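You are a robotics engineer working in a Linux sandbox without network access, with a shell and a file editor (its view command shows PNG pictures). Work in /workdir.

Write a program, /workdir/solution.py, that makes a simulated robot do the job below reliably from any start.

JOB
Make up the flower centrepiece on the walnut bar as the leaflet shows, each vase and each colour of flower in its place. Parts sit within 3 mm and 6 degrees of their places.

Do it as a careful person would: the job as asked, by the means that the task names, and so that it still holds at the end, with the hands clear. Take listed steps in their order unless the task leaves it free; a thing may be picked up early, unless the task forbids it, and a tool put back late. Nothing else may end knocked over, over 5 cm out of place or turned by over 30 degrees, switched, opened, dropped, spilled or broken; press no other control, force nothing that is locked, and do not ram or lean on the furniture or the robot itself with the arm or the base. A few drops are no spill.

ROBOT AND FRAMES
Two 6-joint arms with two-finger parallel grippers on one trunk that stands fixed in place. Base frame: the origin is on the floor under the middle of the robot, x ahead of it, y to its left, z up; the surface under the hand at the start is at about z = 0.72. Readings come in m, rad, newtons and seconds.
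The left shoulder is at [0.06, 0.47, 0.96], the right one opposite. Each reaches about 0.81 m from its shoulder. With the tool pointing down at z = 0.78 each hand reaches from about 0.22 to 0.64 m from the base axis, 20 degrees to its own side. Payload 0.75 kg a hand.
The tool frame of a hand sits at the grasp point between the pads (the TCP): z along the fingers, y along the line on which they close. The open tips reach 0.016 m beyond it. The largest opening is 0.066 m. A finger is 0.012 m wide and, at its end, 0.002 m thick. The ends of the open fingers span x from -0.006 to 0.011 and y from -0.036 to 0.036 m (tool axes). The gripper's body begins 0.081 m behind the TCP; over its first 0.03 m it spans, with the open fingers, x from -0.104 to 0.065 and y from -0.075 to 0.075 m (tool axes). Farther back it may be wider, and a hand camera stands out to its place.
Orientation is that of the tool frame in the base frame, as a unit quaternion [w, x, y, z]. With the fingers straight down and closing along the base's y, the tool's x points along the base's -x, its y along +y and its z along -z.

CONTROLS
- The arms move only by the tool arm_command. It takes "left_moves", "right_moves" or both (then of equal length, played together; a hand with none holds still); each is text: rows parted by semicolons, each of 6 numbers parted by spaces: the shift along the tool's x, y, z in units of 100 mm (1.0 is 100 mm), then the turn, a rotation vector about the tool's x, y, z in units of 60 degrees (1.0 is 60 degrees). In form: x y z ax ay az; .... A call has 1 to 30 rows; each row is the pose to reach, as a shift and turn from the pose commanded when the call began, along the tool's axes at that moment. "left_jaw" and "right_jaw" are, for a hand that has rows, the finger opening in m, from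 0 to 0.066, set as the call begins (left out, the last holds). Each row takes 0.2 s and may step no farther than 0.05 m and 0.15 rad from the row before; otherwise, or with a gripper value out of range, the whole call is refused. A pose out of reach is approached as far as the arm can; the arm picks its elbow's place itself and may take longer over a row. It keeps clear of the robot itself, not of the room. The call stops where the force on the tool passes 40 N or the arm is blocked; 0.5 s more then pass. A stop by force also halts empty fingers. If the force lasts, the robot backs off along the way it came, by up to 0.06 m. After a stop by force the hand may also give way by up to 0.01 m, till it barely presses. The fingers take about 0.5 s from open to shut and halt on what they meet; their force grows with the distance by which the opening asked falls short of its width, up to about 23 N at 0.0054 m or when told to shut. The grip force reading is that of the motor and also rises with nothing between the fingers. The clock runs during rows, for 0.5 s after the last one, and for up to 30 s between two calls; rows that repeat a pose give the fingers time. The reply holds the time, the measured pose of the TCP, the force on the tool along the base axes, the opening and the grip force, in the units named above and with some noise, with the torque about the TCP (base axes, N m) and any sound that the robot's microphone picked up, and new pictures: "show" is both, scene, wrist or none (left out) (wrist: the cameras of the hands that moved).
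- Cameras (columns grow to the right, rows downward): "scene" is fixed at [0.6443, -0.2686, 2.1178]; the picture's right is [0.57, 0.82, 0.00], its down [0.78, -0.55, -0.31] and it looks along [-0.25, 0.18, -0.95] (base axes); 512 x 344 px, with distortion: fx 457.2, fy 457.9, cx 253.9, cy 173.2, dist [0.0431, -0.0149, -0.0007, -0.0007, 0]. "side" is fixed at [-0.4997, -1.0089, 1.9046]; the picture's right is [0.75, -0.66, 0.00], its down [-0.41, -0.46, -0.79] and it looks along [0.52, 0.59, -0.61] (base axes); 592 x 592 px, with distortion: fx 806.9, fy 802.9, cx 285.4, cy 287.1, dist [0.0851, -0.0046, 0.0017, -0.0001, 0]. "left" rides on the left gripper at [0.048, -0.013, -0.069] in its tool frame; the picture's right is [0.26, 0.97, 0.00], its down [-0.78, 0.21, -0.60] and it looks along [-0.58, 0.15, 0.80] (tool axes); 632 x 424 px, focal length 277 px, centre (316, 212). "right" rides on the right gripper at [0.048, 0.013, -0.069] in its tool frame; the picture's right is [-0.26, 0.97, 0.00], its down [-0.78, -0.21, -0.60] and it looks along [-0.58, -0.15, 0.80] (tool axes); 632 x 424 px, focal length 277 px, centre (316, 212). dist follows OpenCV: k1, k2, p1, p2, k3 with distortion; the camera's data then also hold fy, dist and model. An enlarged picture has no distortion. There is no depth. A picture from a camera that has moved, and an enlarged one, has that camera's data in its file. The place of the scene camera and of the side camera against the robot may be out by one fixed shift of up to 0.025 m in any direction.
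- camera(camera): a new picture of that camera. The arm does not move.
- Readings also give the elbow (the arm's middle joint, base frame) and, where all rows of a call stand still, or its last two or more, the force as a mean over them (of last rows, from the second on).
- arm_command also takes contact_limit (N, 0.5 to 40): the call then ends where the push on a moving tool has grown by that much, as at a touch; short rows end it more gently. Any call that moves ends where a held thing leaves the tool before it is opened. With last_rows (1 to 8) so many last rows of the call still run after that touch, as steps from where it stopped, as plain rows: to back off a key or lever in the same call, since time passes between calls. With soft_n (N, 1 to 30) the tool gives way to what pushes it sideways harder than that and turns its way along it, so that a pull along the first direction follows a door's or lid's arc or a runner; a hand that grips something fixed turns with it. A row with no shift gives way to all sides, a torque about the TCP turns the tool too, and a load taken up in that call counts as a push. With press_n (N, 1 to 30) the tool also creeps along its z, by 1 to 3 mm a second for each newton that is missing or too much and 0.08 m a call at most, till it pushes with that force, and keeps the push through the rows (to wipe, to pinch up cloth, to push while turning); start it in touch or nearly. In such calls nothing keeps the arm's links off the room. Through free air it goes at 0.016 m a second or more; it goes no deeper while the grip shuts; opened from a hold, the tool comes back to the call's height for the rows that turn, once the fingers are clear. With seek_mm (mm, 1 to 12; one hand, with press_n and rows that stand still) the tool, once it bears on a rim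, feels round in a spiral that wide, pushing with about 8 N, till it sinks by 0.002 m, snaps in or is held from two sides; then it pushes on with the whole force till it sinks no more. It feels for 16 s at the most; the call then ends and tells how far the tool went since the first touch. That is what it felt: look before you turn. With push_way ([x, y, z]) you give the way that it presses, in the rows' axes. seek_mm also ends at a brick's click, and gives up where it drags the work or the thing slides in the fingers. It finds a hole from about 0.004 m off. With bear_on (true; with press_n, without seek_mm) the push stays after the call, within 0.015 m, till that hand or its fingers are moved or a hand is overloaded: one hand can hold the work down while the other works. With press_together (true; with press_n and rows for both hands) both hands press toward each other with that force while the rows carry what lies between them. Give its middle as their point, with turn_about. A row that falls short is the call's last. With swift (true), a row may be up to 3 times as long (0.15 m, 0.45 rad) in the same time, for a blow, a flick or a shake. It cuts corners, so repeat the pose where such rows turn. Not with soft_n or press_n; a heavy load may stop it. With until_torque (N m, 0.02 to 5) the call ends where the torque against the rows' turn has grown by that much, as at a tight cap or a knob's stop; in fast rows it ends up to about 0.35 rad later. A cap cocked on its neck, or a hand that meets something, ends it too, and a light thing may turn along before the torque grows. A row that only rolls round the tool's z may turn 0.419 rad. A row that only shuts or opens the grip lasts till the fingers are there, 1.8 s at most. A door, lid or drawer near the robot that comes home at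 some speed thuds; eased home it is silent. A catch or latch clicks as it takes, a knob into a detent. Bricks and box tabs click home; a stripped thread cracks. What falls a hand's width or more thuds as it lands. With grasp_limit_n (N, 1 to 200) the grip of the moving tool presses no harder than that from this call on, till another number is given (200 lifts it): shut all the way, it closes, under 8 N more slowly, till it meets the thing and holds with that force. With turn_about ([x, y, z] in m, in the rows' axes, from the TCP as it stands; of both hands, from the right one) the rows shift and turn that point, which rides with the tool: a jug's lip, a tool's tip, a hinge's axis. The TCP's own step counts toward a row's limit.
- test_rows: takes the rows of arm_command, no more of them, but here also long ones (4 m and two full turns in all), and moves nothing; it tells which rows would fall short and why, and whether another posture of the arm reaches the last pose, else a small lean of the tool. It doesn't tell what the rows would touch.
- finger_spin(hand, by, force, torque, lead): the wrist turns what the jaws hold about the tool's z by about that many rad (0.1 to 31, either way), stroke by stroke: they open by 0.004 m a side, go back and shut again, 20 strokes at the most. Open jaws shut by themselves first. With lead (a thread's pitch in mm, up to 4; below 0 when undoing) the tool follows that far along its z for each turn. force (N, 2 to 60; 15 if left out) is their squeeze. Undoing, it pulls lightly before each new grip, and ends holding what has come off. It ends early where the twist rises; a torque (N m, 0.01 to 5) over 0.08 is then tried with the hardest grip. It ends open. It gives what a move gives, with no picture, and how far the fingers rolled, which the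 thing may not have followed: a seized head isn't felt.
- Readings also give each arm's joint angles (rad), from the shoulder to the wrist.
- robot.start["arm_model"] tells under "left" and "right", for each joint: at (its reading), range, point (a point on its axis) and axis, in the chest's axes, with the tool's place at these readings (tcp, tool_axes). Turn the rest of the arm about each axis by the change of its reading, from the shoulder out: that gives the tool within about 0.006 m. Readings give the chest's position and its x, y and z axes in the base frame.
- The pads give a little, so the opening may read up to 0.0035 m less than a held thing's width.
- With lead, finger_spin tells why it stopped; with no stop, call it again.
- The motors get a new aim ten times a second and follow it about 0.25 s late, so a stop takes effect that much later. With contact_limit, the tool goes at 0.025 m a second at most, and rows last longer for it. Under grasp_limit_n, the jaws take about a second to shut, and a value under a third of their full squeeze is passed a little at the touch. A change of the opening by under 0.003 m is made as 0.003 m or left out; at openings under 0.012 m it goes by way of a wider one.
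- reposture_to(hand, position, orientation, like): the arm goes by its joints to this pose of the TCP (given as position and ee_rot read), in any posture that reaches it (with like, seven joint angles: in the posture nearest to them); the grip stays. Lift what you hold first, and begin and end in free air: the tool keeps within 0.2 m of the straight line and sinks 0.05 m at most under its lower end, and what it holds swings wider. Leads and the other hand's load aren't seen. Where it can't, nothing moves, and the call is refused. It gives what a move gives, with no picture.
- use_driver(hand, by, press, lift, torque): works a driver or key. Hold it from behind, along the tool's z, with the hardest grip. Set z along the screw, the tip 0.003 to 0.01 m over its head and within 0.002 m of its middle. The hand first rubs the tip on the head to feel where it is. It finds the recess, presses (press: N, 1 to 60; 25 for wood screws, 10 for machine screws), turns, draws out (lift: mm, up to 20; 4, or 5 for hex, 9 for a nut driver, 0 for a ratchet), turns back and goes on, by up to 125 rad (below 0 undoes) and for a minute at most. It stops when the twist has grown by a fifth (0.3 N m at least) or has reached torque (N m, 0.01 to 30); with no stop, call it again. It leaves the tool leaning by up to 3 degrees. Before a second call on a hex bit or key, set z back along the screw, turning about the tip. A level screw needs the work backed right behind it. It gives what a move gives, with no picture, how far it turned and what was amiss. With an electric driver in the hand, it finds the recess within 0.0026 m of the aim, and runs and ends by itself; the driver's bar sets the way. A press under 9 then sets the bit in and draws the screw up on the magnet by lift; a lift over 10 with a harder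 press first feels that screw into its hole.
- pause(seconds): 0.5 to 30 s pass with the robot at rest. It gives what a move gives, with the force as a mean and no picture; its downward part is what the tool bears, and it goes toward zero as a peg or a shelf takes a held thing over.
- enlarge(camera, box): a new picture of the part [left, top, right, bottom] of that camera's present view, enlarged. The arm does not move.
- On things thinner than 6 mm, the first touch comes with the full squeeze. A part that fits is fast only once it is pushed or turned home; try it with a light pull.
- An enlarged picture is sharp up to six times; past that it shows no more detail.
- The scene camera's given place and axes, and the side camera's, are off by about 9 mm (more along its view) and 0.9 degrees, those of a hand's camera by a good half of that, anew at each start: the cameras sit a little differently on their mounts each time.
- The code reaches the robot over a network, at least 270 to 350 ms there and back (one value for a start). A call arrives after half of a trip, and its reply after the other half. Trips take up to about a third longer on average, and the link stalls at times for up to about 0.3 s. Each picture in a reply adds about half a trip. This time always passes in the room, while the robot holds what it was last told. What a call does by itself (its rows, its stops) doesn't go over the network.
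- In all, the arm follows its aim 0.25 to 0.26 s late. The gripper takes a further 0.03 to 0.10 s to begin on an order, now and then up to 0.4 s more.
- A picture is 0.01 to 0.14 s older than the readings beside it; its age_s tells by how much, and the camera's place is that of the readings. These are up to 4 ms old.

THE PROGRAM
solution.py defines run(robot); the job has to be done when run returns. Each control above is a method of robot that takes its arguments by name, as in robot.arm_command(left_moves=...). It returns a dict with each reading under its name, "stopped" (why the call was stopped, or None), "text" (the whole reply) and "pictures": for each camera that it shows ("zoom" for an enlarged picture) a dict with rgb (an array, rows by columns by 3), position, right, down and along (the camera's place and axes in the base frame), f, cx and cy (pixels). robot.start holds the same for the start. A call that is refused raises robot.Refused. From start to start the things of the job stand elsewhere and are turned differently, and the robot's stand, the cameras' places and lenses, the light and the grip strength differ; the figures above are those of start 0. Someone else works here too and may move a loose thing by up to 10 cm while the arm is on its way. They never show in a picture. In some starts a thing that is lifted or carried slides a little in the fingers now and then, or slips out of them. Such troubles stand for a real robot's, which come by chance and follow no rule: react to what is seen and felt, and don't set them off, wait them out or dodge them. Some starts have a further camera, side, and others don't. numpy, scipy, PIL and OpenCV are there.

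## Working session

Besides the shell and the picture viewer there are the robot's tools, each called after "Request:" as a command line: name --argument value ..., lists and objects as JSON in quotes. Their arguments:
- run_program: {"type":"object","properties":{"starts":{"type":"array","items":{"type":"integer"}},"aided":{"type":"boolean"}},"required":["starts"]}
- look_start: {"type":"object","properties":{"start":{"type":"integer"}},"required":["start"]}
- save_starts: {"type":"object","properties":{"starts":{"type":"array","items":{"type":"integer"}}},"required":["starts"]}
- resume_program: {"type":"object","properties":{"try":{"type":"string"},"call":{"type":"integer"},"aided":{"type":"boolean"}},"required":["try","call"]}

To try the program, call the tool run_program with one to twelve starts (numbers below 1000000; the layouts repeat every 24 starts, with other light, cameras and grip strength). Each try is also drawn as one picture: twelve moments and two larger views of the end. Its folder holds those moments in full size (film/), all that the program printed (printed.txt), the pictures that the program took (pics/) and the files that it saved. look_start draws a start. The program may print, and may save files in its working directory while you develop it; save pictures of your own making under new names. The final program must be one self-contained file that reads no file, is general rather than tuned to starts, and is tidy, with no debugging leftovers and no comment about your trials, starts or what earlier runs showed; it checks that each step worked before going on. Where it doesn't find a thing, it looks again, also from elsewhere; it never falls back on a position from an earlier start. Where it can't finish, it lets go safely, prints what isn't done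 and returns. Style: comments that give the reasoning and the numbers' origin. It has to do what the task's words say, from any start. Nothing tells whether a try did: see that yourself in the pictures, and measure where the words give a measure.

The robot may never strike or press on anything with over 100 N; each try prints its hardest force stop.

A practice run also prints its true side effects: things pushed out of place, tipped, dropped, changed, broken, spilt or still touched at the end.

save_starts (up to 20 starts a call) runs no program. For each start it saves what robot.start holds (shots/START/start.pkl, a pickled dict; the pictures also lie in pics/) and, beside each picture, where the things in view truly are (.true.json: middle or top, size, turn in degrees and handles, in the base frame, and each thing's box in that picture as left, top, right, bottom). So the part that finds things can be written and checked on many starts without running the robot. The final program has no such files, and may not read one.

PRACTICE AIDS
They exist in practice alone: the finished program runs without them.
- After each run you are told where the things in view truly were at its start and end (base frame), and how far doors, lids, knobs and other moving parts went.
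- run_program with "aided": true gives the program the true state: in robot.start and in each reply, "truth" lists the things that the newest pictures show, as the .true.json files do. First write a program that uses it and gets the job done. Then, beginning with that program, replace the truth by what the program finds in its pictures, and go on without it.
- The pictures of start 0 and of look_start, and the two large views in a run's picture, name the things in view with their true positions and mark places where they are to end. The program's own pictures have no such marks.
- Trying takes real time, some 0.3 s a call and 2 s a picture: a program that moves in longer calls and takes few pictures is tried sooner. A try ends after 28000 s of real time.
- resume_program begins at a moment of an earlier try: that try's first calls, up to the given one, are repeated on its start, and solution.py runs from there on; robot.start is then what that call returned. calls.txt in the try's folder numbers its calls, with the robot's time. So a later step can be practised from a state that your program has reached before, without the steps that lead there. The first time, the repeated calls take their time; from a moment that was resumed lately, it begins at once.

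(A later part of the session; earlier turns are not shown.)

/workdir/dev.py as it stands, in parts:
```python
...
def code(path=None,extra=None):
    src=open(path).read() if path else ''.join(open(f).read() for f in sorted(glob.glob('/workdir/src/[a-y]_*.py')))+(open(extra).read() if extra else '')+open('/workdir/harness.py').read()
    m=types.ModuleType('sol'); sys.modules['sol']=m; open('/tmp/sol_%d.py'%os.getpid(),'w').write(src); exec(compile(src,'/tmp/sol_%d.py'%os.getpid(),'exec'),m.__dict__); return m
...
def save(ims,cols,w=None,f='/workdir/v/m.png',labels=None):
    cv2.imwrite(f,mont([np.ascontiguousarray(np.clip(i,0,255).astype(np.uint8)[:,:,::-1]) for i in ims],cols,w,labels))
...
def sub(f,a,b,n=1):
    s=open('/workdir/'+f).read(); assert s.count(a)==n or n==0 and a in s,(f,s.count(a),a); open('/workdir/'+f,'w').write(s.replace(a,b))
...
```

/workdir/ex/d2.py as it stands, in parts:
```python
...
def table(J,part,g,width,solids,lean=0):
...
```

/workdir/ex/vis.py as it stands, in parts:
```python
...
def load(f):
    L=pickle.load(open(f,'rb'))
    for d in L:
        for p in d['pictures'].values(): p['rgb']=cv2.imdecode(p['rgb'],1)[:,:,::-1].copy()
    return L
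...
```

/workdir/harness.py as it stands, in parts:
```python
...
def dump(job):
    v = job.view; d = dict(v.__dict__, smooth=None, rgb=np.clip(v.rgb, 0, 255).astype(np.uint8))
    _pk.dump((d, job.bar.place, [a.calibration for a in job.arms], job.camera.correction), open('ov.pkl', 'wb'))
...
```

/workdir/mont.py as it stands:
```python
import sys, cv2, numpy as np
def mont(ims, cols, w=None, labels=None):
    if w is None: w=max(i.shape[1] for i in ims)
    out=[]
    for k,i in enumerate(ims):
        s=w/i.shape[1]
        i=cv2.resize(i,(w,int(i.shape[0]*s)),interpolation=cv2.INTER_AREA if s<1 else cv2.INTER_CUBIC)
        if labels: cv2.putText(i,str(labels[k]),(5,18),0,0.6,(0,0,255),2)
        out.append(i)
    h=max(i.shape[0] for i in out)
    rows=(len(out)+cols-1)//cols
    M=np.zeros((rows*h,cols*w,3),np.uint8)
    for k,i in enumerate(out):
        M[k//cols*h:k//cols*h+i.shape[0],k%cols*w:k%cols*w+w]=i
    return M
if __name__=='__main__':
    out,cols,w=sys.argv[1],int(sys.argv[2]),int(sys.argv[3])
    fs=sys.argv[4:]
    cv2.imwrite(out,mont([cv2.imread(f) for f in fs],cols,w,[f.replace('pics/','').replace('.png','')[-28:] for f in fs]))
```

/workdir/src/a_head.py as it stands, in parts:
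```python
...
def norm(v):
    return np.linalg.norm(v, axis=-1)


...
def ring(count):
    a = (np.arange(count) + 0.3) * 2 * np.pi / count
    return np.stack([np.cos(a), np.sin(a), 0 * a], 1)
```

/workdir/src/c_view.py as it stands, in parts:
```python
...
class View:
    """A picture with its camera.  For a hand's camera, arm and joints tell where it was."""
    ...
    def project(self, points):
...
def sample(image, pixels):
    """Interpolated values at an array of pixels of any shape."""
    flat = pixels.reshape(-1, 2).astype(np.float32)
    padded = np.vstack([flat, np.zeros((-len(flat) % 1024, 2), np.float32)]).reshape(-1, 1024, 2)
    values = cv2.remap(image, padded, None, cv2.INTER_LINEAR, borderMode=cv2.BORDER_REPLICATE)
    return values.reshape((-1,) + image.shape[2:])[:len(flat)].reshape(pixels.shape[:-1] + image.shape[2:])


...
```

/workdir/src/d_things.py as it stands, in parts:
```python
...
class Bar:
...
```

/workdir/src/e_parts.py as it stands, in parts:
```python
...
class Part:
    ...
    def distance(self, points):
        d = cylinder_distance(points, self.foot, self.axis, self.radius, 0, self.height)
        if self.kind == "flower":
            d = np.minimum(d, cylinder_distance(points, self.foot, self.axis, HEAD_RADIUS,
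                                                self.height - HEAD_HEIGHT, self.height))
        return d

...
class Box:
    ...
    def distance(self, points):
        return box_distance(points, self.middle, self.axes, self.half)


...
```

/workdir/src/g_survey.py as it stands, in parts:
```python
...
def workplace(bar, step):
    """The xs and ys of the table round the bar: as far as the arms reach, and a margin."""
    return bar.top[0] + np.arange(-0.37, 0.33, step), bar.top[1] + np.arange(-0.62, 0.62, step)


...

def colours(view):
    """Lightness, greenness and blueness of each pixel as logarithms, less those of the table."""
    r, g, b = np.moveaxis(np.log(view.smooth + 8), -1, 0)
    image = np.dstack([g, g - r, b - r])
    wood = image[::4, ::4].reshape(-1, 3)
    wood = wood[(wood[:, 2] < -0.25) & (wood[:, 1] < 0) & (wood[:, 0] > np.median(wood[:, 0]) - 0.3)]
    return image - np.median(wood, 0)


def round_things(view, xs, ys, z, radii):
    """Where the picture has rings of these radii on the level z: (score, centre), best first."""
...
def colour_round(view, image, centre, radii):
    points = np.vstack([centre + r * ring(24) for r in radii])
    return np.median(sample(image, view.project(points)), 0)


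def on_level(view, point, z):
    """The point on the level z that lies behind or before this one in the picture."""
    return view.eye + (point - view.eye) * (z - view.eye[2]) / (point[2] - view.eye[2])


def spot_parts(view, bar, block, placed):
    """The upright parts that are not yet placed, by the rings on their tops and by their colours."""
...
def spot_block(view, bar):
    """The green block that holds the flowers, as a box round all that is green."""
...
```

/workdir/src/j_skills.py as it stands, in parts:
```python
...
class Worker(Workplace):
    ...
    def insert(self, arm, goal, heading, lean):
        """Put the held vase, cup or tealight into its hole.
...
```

View /workdir/v/m.png

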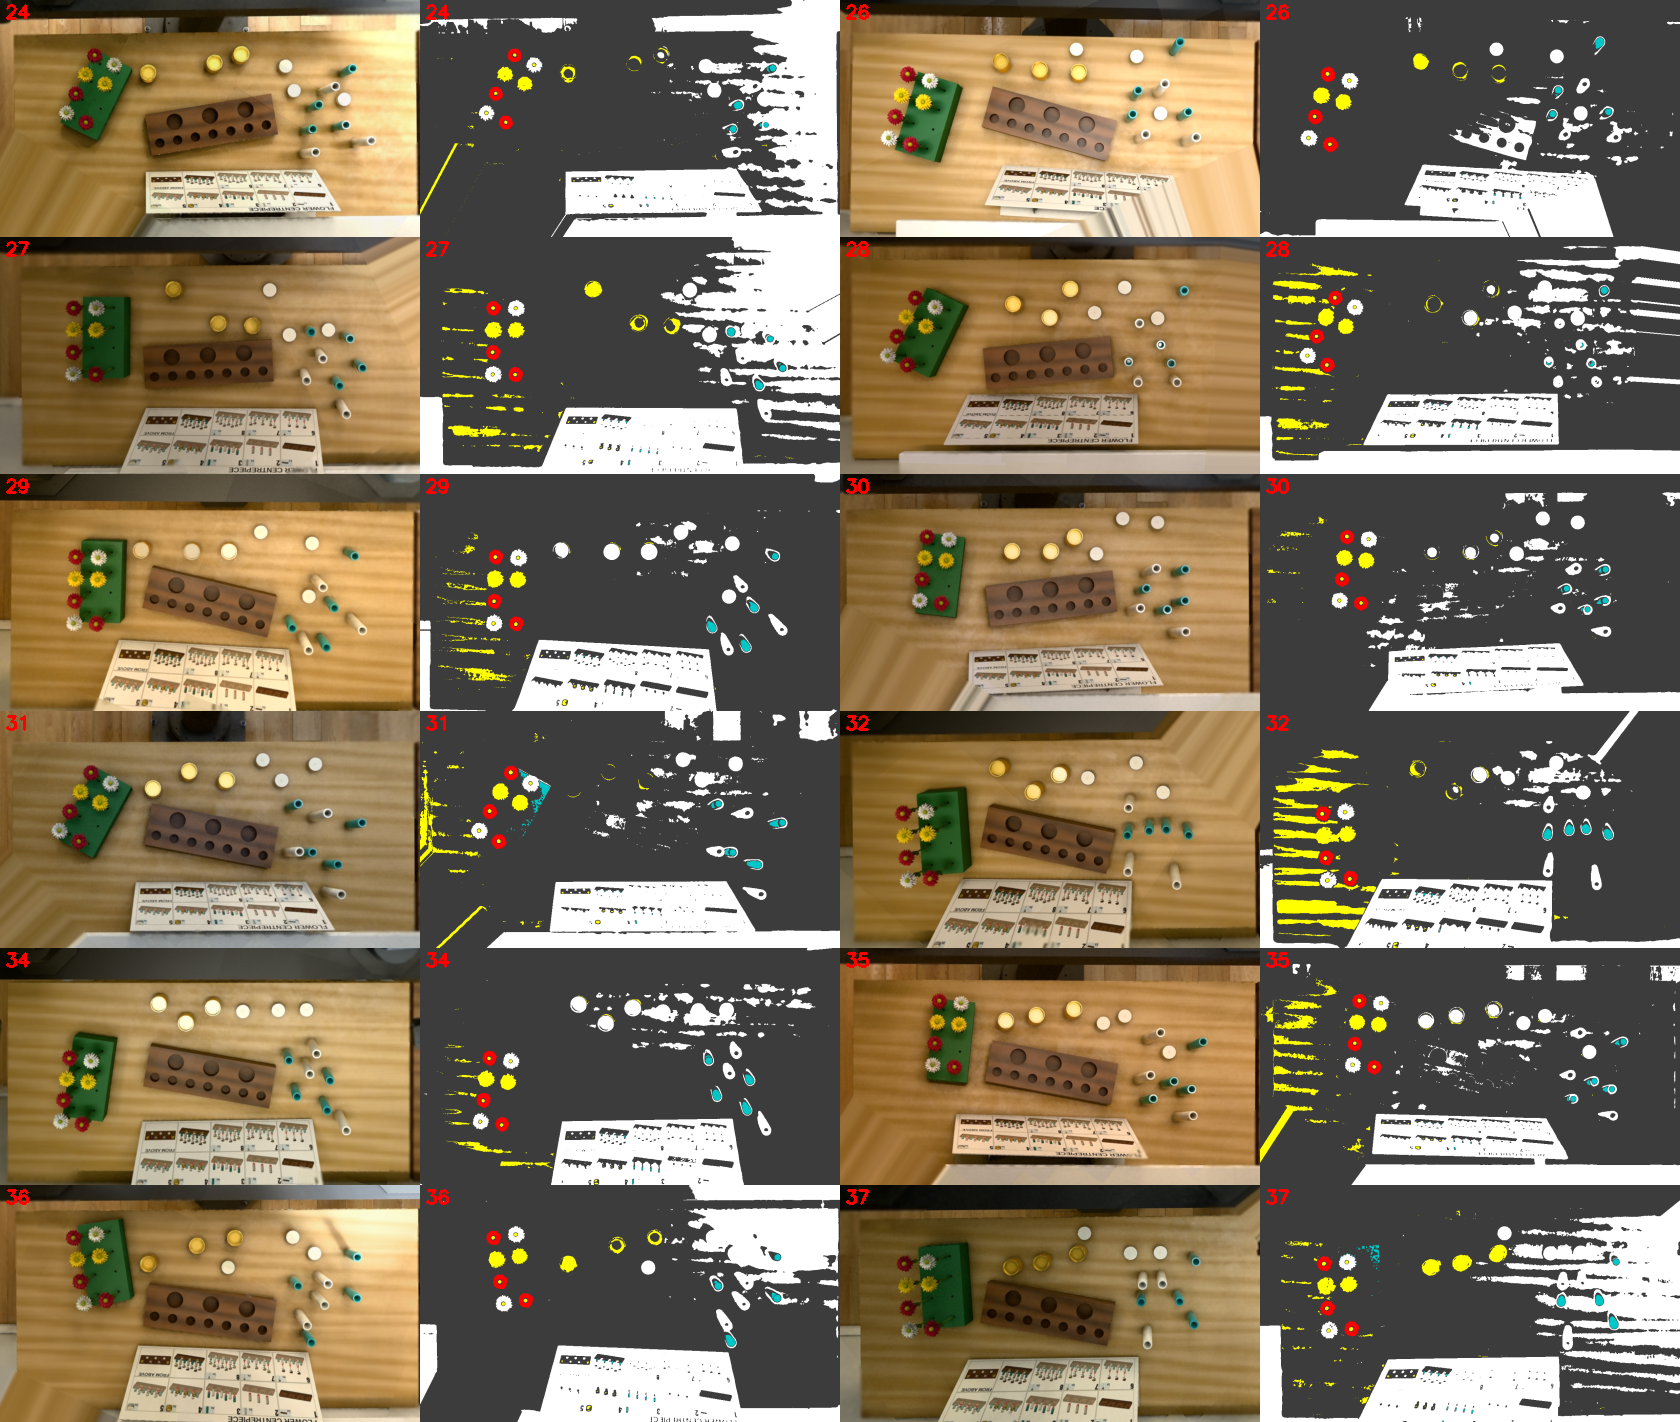

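```bash
cd /workdir && cat > ex/h1.py <<'E'
import sys; sys.path.insert(0,'/workdir')
import dev,numpy as np,cv2,pickle,glob
S=dev.code(); ims=[]; lab=[]
def local(image):
    small=image[::4,::4].astype(np.float32); ground=np.zeros_like(small)
    for lim in (.6,.3):
        d=abs(small-ground); w=((d[...,1]<.2)&(d[...,2]<lim)&(d[...,0]<lim+.1)).astype(np.float32)[...,None]
        ground=cv2.GaussianBlur(small*w,(0,0),9)/(cv2.GaussianBlur(w,(0,0),9)[...,None]+.02)
    return image-cv2.resize(ground,image.shape[1::-1])
for f in [sorted(glob.glob('/workdir/runs/025_start%s/ov.pkl'%n))[-1] for n in sys.argv[1:]]:
    d,b,cal,_=pickle.load(open(f,'rb')); v=S.View.__new__(S.View); v.__dict__=d; v.smooth=cv2.GaussianBlur(v.rgb.astype(np.float32),(0,0),.7)
    I=local(S.colours(v)); l,g,bl=np.moveaxis(I,-1,0); im=np.zeros(v.rgb.shape,np.uint8)+60
    im[(g<-.8)]=255,0,0; im[(g>.35)&(bl>.9*g)&(bl>.7)]=0,200,200; im[(bl>.25)&(abs(g)<.35)&(l>-.5)]=255,255,255; im[(bl<-.5)&(abs(g)<.4)&(l>-.4)]=255,255,0
    ims+=[im]; lab+=[f[-9:-7]]
    bar=S.Bar(*b); P=S.spot_parts(v,bar,S.spot_block(v,bar),[]); o={}
    for p in P: o.setdefault(p.colour or p.kind,[]).append(S.colour_round(v,I,p.top,[.012,.015] if p.colour else [.011] if p.mouth==.009 else [.006,.012]))
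    print(f[-9:-7],len(P),' '.join('%s%s'%(k[:3],np.median(x,0).round(1)) for k,x in sorted(o.items())))
dev.save(ims,3,520,labels=lab)
E
python3 ex/h1.py 24 26 27 28 29 30 31 32 34 35 36 37
```

```text
24 20 cup[0.6 0.2 0.2] red[-2.  -1.8 -0.5] sho[0.2 0.5 0.8] tal[0.3 0.2 0.5] tea[0.4 0.2 0.6] whi[0.4 0.2 0.8] yel[ 0.3  0.1 -1.5]
26 20 cup[ 0.3  0.1 -0.1] red[-2.  -1.8 -0.7] sho[0.2 0.5 0.8] tal[0.2 0.2 0.5] tea[0.3 0.2 0.6] whi[0.4 0.2 0.6] yel[ 0.4  0.1 -1.5]
27 20 cup[ 0.5  0.  -0.3] red[-2.1 -1.8 -0.5] sho[0.1 0.6 0.9] tal[0.5 0.2 0.5] tea[0.6 0.2 0.5] whi[0.4 0.2 0.8] yel[ 0.3  0.1 -1.4]
28 18 cup[0.6 0.2 0.2] red[-2.1 -2.  -0.6] sho[0.4 0.5 1. ] tal[0.6 0.2 0.6] tea[0.5 0.2 0.5] whi[0.4 0.2 0.9] yel[ 0.4  0.1 -1.5]
29 21 cup[0.4 0.1 0.4] red[-1.9 -1.8 -0.8] sho[0.1 0.7 1. ] tal[0.4 0.2 0.5] tea[0.4 0.2 0.5] whi[0.4 0.2 0.6] yel[ 0.3  0.  -1.6]
30 20 cup[0.6 0.1 0.3] red[-2.  -1.9 -0.8] sho[0.2 0.4 0.8] tal[0.5 0.2 0.5] tea[0.5 0.2 0.5] whi[0.4 0.2 0.7] yel[ 0.4  0.  -1.8]
31 20 cup[0.7 0.1 0. ] red[-1.9 -1.7 -0.6] sho[0.2 0.5 0.8] tal[0.5 0.2 0.5] tea[0.5 0.2 0.4] whi[0.5 0.2 0.6] yel[ 0.4  0.  -1.7]
32 21 cup[0.6 0.1 0.2] red[-2.1 -1.8 -0.7] sho[0.1 0.8 1.1] tal[0.5 0.2 0.5] tea[0.4 0.2 0.4] whi[0.4 0.2 0.8] yel[ 0.4  0.  -1.3]
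34 20 cup[0.5 0.2 0.5] red[-2.  -1.9 -0.7] sho[0.1 0.7 1. ] tal[0.4 0.1 0.5] tea[0.4 0.2 0.4] whi[0.4 0.2 0.6] yel[ 0.3  0.  -1.8]
35 20 cup[0.6 0.2 0.5] red[-1.8 -1.7 -0.8] sho[0.4 0.4 0.8] tal[0.5 0.2 0.6] tea[0.5 0.2 0.5] whi[0.5 0.2 0.7] yel[ 0.4  0.  -1.5]
36 21 cup[ 0.4  0.  -0.3] red[-1.7 -1.6 -0.6] sho[0.2 0.6 0.9] tal[0.4 0.2 0.5] tea[0.4 0.2 0.5] whi[0.5 0.2 0.7] yel[ 0.3  0.  -1.4]
37 18 cup[ 0.2 -0.  -0.8] red[-2.  -1.7 -0.5] sho[0.1 0.8 1.1] tal[0.5 0.2 0.5] tea[0.6 0.2 0.6] whi[0.4 0.2 0.8]
```

View /workdir/v/m.png

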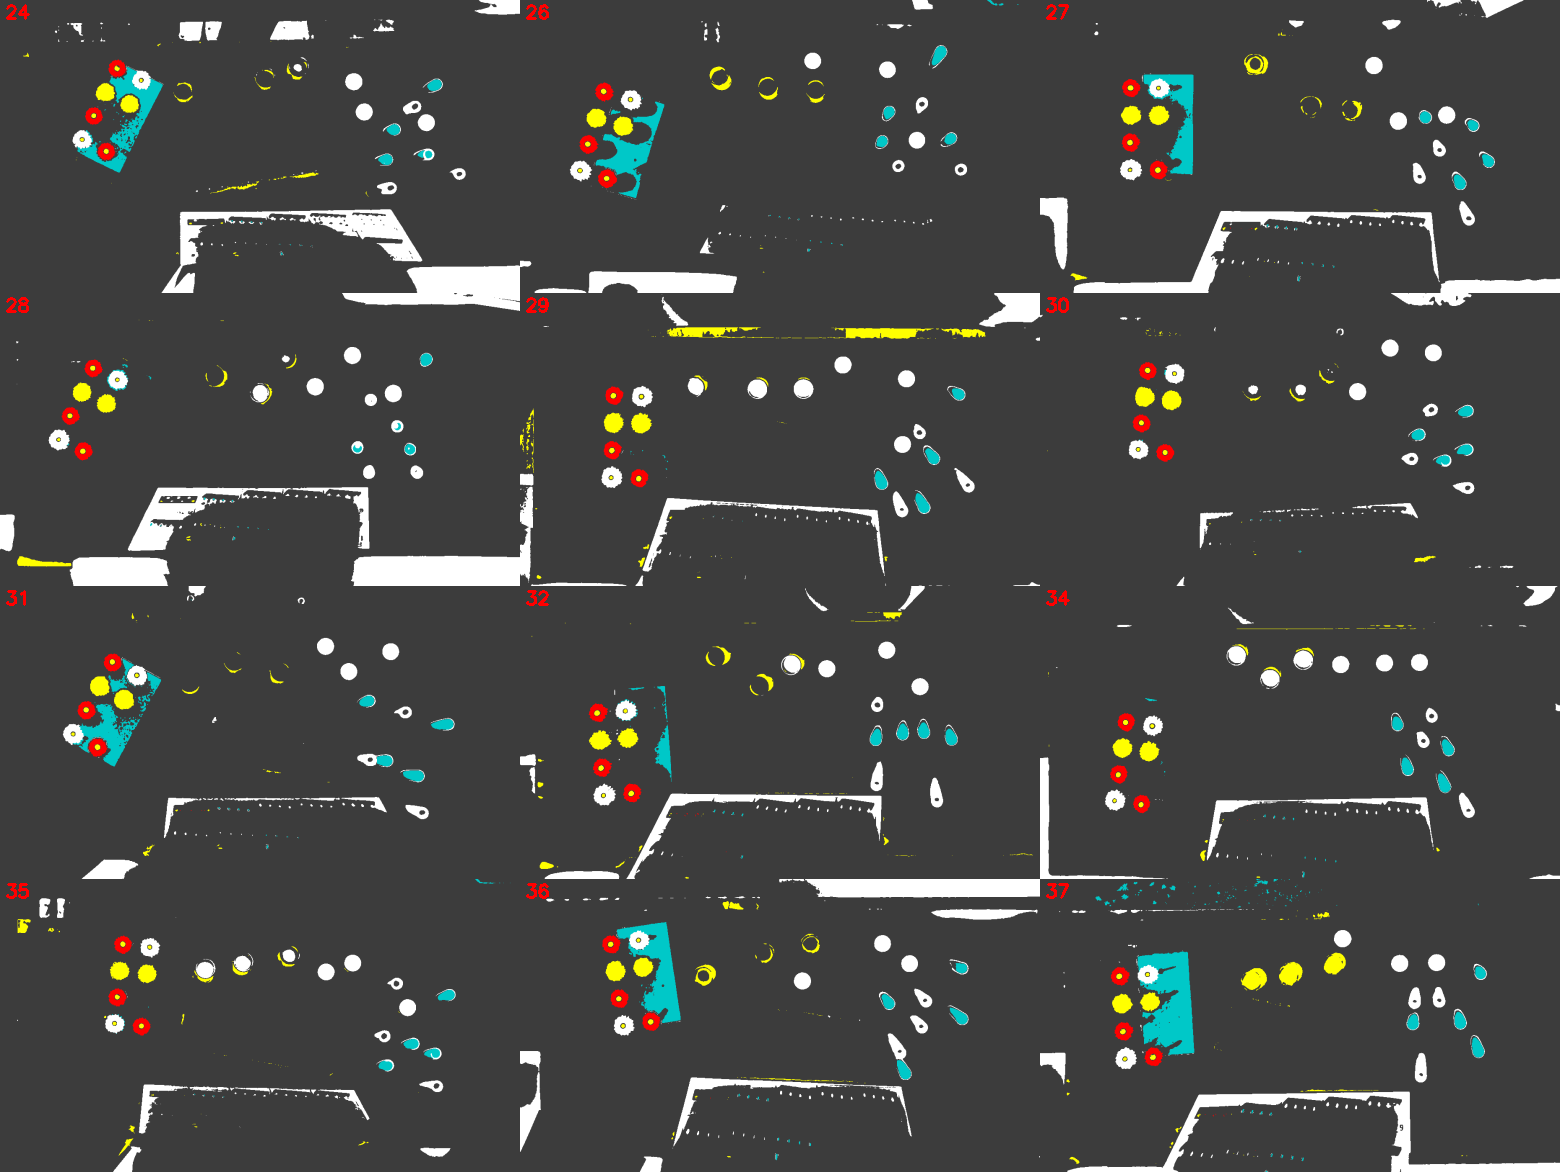

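```bash
cd /workdir && grep -h "survey" runs/025*/notes.txt | awk '{print $4,$5}' | sort | uniq -c; python3 - <<'E'
import dev
dev.sub('src/g_survey.py','''    """Lightness, greenness and blueness of each pixel as logarithms, less those of the table."""''','''    """Lightness, greenness and blueness of each pixel as logarithms, less those of the table
    round about, whose sheen changes from place to place."""''')
dev.sub('src/g_survey.py','''    return image - np.median(wood, 0)
''','''    image -= np.median(wood, 0)
    small, sheen = image[::4, ::4], np.zeros(3, np.float32)
    for most in (0.6, 0.3) * local:
        wood = np.all(abs(small - sheen) < [most + 0.1, 0.2, most], -1).astype(np.float32)
        sheen = cv2.GaussianBlur(small * wood[..., None], (0, 0), 9) / (cv2.GaussianBlur(wood, (0, 0), 9)[..., None] + 0.02)
    return image - cv2.resize(sheen, image.shape[1::-1]) if local else image
''')
dev.sub('src/g_survey.py','def colours(view):','def colours(view, local=False):')
E
cat > ex/h2.py <<'E'
import sys; sys.path.insert(0,'/workdir')
import dev,numpy as np,cv2,pickle,glob,collections
S=dev.code(); F={}
for f in sorted(glob.glob('/workdir/runs/*/ov.pkl')): F[f.split('start')[1].split('/')[0]]=f
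rows=[]
for n,f in F.items():
    d,b,cal,_=pickle.load(open(f,'rb')); v=S.View.__new__(S.View); v.__dict__=d; v.smooth=cv2.GaussianBlur(v.rgb.astype(np.float32),(0,0),.7)
    bar=S.Bar(*b); I=S.colours(v,True); xs,ys=S.workplace(bar,.001)
    T=[t for t in sum([__import__('json').load(open(g))['things'] if isinstance(__import__('json').load(open(g)),dict) else __import__('json').load(open(g)) for g in glob.glob('/workdir/shots/%d/pics/*scene*.true.json'%(int(n)%24))],[])]
    def truth(c):
        best=min(T,key=lambda t:S.norm(S.on_level(v,np.array(t['centre'])+[0,0,t['size'][2]/2],c[2])-c)); d=S.norm(S.on_level(v,np.array(best['centre'])+[0,0,best['size'][2]/2],c[2])-c)
        return best['name'][:9] if d<.02 else '-'
    for kind,z,radii in (('vase',.09,(.009,.0128)),('flower',.14,(.0062,)),('cup',.0347,(.0228,)),('tealight',.0162,(.0189,))):
        for s,c in S.round_things(v,xs,ys,S.TABLE+z,radii):
            if s<.45: break
            pts=np.vstack([c+r*S.ring(16) for r in (.002,.004,.006,.008,.01,.012)]); C=S.sample(I,v.project(pts))
            rows.append((n,kind,s,truth(c),c,[S.colour_round(v,I,c,[r]) for r in (.003,.007,.011,.014)],np.percentile(C,[10,50,90],0),bar.distance(c)))
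pickle.dump(rows,open('/tmp/h2.pkl','wb')); print(len(F),T[0])
E
python3 ex/h2.py; python3 - <<'E'
import pickle,numpy as np,collections
R=pickle.load(open('/tmp/h2.pkl','rb')); G=collections.defaultdict(list)
for r in R: G[r[1],r[3]].append(r)
f=lambda a:'%.2f..%.2f'%tuple(np.percentile(a,[0,100]))
for k,q in sorted(G.items()):
    print(k,len(q),'score',f([r[2] for r in q]),'n>.6',sum(r[2]>.6 for r in q),'g90',f([r[6][2,1] for r in q]),'dl',f([r[5][2][0]-r[5][0][0] for r in q]),'rimb',f([r[5][2][2] for r in q]),'heart g',f([r[5][0][1] for r in q]),'b',f([r[5][0][2] for r in q]))
E
```

```text
    207 False 20
     18 True 18
     10 True 19
    106 True 20
      6 True 21
33 {'name': 'walnut bar', 'centre': [0.48, -0.052, 0.735], 'size': [0.37, 0.12, 0.03], 'yaw': -101.0, 'tilt': 0, 'foot_top_z': [0.72, 0.75], 'box': [208, 118, 348, 205]}
('cup', '-') 490 score 0.45..0.99 n>.6 274 g90 -0.15..1.57 dl -0.39..1.44 rimb -0.83..1.11 heart g -0.33..1.54 b -0.80..1.08
('cup', 'candle cu') 35 score 0.76..0.98 n>.6 35 g90 0.01..0.29 dl -0.08..0.00 rimb -0.80..0.65 heart g -0.00..0.29 b -0.71..0.66
('cup', 'chrysanth') 176 score 0.46..0.81 n>.6 33 g90 0.12..0.31 dl -2.40..0.42 rimb -2.20..0.90 heart g -0.28..0.30 b -2.05..-0.09
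('cup', 'short bud') 24 score 0.45..0.58 n>.6 0 g90 0.67..2.16 dl -0.72..0.24 rimb 0.15..1.13 heart g 0.28..1.17 b 0.66..1.53
('cup', 'tall bud ') 5 score 0.45..0.59 n>.6 0 g90 0.17..0.27 dl -0.54..-0.37 rimb 0.24..0.38 heart g 0.16..0.25 b 0.47..0.61
('cup', 'walnut ba') 3 score 0.87..0.97 n>.6 3 g90 0.05..0.07 dl -0.04..-0.02 rimb 0.10..0.18 heart g 0.03..0.05 b 0.12..0.18
('flower', '-') 2362 score 0.45..0.89 n>.6 342 g90 -0.13..1.79 dl -0.94..2.63 rimb -1.23..1.26 heart g -1.86..1.77 b -1.57..1.45
('flower', 'candle cu') 1 score 0.46..0.46 n>.6 0 g90 0.05..0.05 dl -0.13..-0.13 rimb -0.29..-0.29 heart g 0.05..0.05 b -0.19..-0.19
('flower', 'chrysanth') 299 score 0.45..0.99 n>.6 230 g90 -0.04..1.31 dl -2.42..2.08 rimb -2.12..0.92 heart g -2.05..1.13 b -1.83..0.95
('flower', 'short bud') 145 score 0.45..0.99 n>.6 132 g90 0.31..2.44 dl 0.02..1.46 rimb -0.16..1.43 heart g -0.04..2.39 b -0.37..2.80
('flower', 'tall bud ') 106 score 0.48..0.97 n>.6 98 g90 0.03..0.27 dl -0.32..1.37 rimb -0.04..0.63 heart g -0.03..0.20 b -0.15..0.50
('flower', 'walnut ba') 4 score 0.59..0.65 n>.6 2 g90 -0.01..0.02 dl -0.01..0.10 rimb -0.14..-0.07 heart g -0.03..0.00 b -0.12..0.03
('tealight', '-') 617 score 0.45..0.99 n>.6 295 g90 -0.19..1.79 dl -0.29..0.71 rimb -1.26..1.44 heart g -0.24..1.66 b -1.27..1.44
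('tealight', 'candle cu') 34 score 0.77..0.90 n>.6 34 g90 -0.00..0.29 dl -0.11..0.01 rimb -0.79..0.66 heart g -0.01..0.29 b -0.71..0.66
('tealight', 'chrysanth') 84 score 0.45..0.70 n>.6 6 g90 -0.17..0.30 dl -2.45..0.75 rimb -1.93..0.91 heart g -2.01..0.27 b -2.19..0.90
('tealight', 'short bud') 30 score 0.45..0.71 n>.6 6 g90 0.43..2.36 dl -0.68..0.59 rimb -0.06..1.46 heart g 0.29..1.92 b 0.12..2.28
('tealight', 'tall bud ') 26 score 0.45..0.64 n>.6 4 g90 0.13..0.38 dl -0.84..1.11 rimb 0.20..0.49 heart g 0.07..0.21 b 0.03..0.61
('tealight', 'walnut ba') 5 score 0.72..0.81 n>.6 5 g90 0.04..0.07 dl -0.03..0.00 rimb 0.07..0.18 heart g 0.02..0.07 b 0.08..0.20
('vase', '-') 471 score 0.45..0.84 n>.6 262 g90 -0.19..1.79 dl -0.47..1.06 rimb -0.91..0.95 heart g -0.48..1.71 b -1.51..1.45
('vase', 'candle cu') 13 score 0.45..0.76 n>.6 8 g90 0.00..0.23 dl -0.08..-0.01 rimb -0.77..0.36 heart g -0.01..0.23 b -0.72..0.47
('vase', 'chrysanth') 6 score 0.46..0.53 n>.6 0 g90 0.14..0.27 dl -1.04..0.30 rimb -1.96..0.78 heart g -0.52..0.26 b -1.85..-0.36
('vase', 'short bud') 136 score 0.47..0.98 n>.6 132 g90 0.31..2.46 dl -0.18..1.58 rimb -0.02..1.28 heart g 0.11..2.40 b -0.04..2.80
('vase', 'tall bud ') 99 score 0.76..0.99 n>.6 99 g90 0.13..0.27 dl 0.42..1.38 rimb 0.31..0.69 heart g 0.03..0.20 b -0.04..0.50
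('vase', 'walnut ba') 5 score 0.49..0.82 n>.6 3 g90 -0.03..0.02 dl -0.35..-0.05 rimb -0.35..-0.17 heart g -0.04..-0.01 b -0.16..0.00
```

```bash
cd /workdir && python3 - <<'E'
import pickle,numpy as np,collections
R=pickle.load(open('/tmp/h2.pkl','rb'))
f=lambda a:' '.join('%.2f'%x for x in np.percentile(a,[0,3,50,97,100]))
def show(name,q):
    if not q: return
    print(name,len(q)); print('   score',f([r[2] for r in q]),'| g90',f([r[6][2,1] for r in q]),'| b90',f([r[6][2,2] for r in q]),'| b50',f([r[6][1,2] for r in q]),'\n   l90-l10',f([r[6][2,0]-r[6][0,0] for r in q]),'| l90',f([r[6][2,0] for r in q]),'| g10',f([r[6][0,1] for r in q]))
V=[r for r in R if r[1]=='vase' and r[2]>.6]
show('short',[r for r in V if r[3]=='short bud']); show('tall',[r for r in V if r[3]=='tall bud ']); o=[r for r in V if 'bud' not in r[3]]
show('other',o); show('other light',[r for r in o if r[6][2,0]>-.2 and r[6][2,0]-r[6][0,0]>.3 and r[6][2,2]>.2])
for r in V:
    if r[3]=='short bud' and r[6][2,1]<.9: print(r[0],r[2].round(2),r[6].round(2).tolist())
Fl=[r for r in R if r[1]=='flower' and r[3]=='chrysanth']
best={}
for r in Fl:
    if r[5][0][2]<-.2 and r[5][0][0]>-1 and r[2]<.72 and r[2]>.5 and r[5][0][1]>-.3: print(r[0],'%.2f'%r[2],r[5][0].round(1),r[5][2].round(1),r[4][:2].round(3))
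E
```

```text
short 132
   score 0.79 0.90 0.94 0.98 0.98 | g90 0.75 1.84 2.24 2.40 2.46 | b90 1.10 2.21 2.61 2.79 2.84 | b50 0.76 1.09 1.87 2.31 2.45 
   l90-l10 0.75 0.85 1.15 1.53 1.70 | l90 -0.01 0.03 0.12 0.45 0.65 | g10 0.17 0.23 0.50 0.72 0.80
tall 99
   score 0.76 0.86 0.97 0.99 0.99 | g90 0.13 0.14 0.17 0.24 0.27 | b90 0.34 0.39 0.51 0.64 0.70 | b50 0.27 0.30 0.40 0.51 0.57 
   l90-l10 0.81 0.84 1.12 1.50 1.57 | l90 0.17 0.21 0.42 0.59 0.72 | g10 0.00 0.04 0.11 0.15 0.16
other 273
   score 0.60 0.61 0.73 0.82 0.84 | g90 -0.19 -0.12 0.01 0.11 0.37 | b90 -0.74 -0.36 0.04 0.28 0.47 | b50 -0.82 -0.60 -0.07 0.20 0.45 
   l90-l10 0.03 0.07 0.51 1.00 1.23 | l90 -1.07 -0.95 -0.47 0.58 0.69 | g10 -0.38 -0.31 -0.17 0.03 0.21
28 0.98 [[-0.35, 0.22, 0.65], [0.29, 0.31, 0.78], [0.59, 0.88, 1.3]]
28 0.98 [[-0.51, 0.22, 0.65], [0.34, 0.28, 0.76], [0.65, 0.75, 1.1]]
4 0.71 [ 0.1  0.2 -1.5] [ 0.4  0.  -1.8] [ 0.408 -0.333]
4 0.70 [ 0.1  0.2 -1.3] [ 0.3  0.  -1.7] [ 0.383 -0.385]
21 0.62 [ 0.   0.2 -1.3] [ 0.3  0.  -1.6] [ 0.365 -0.372]
2 0.67 [ 0.1  0.2 -1.1] [ 0.3  0.1 -1.4] [ 0.419 -0.41 ]
16 0.67 [-0.   0.2 -1.4] [ 0.2  0.  -1.4] [ 0.38 -0.4 ]
16 0.61 [ 0.1  0.2 -1.4] [ 0.3  0.  -1.4] [ 0.374 -0.342]
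5 0.70 [ 0.   0.2 -1.6] [ 0.3  0.  -1.8] [ 0.371 -0.369]
24 0.68 [ 0.2  0.2 -1.4] [ 0.4  0.1 -1.7] [ 0.389 -0.33 ]
27 0.71 [ 0.2  0.2 -1.3] [ 0.4  0.1 -1.6] [ 0.384 -0.324]
31 0.70 [ 0.2  0.2 -1.7] [ 0.4  0.  -1.8] [ 0.514 -0.329]
35 0.64 [ 0.1  0.2 -1.6] [ 0.4  0.  -1.7] [ 0.363 -0.3  ]
35 0.63 [ 0.2  0.2 -1.3] [ 0.4  0.1 -1.6] [ 0.356 -0.357]
36 0.68 [ 0.1  0.2 -1.4] [ 0.3  0.  -1.5] [ 0.322 -0.316]
36 0.51 [ 0.2  0.  -1.3] [ 0.   0.  -0.6] [ 0.321 -0.384]
36 0.50 [ 0.3  0.  -1.2] [-0.   0.1 -0.8] [ 0.313 -0.327]
37 0.60 [ 0.2  0.2 -1.2] [ 0.3  0.1 -1.5] [ 0.378 -0.376]
37 0.57 [ 0.3  0.2 -1.2] [ 0.4  0.1 -1.5] [ 0.373 -0.318]
```

```bash
cd /workdir && cat > ex/h3.py <<'E'
import sys; sys.path.insert(0,'/workdir')
import dev,numpy as np,cv2,pickle,glob,collections
S=dev.code(); F={}; ims=[]; lab=[]
for f in sorted(glob.glob('/workdir/runs/*/ov.pkl')): F[f.split('start')[1].split('/')[0]]=f
for n,f in F.items():
    d,b,cal,_=pickle.load(open(f,'rb')); v=S.View.__new__(S.View); v.__dict__=d; v.smooth=cv2.GaussianBlur(v.rgb.astype(np.float32),(0,0),.7)
    bar=S.Bar(*b); P=S.spot_parts(v,bar,S.spot_block(v,bar),[]); c=collections.Counter(p.colour or p.kind for p in P)
    if dict(c)!={'tall':3,'short':4,'cup':3,'tealight':3,'red':3,'yellow':2,'white':2}:
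        print(n,dict(c)); im=v.rgb.copy()
        for p in P: cv2.putText(im,(p.colour or p.kind)[:2],tuple((v.project(p.top)+[12,-12]).astype(int)),0,.8,(255,0,255),2)
        ims.append(im); lab.append(n)
if ims: dev.save(ims,2,800,labels=lab)
print(len(F))
E
python3 ex/h3.py
```

```text
11 {'tall': 4, 'short': 4, 'red': 3, 'white': 2, 'yellow': 2, 'tealight': 3, 'cup': 3}
22 {'tall': 4, 'white': 2, 'red': 3, 'short': 4, 'yellow': 2, 'tealight': 3, 'cup': 3}
28 {'tall': 3, 'white': 2, 'short': 2, 'red': 3, 'yellow': 2, 'tealight': 3, 'cup': 3}
29 {'white': 2, 'red': 3, 'tall': 4, 'short': 4, 'yellow': 2, 'tealight': 3, 'cup': 3}
32 {'tall': 3, 'white': 2, 'short': 4, 'red': 3, 'yellow': 3, 'tealight': 3, 'cup': 3}
36 {'red': 3, 'white': 2, 'tall': 4, 'short': 4, 'yellow': 2, 'tealight': 3, 'cup': 3}
37 {'red': 3, 'short': 4, 'white': 2, 'tall': 3, 'tealight': 3, 'cup': 3}
33
```

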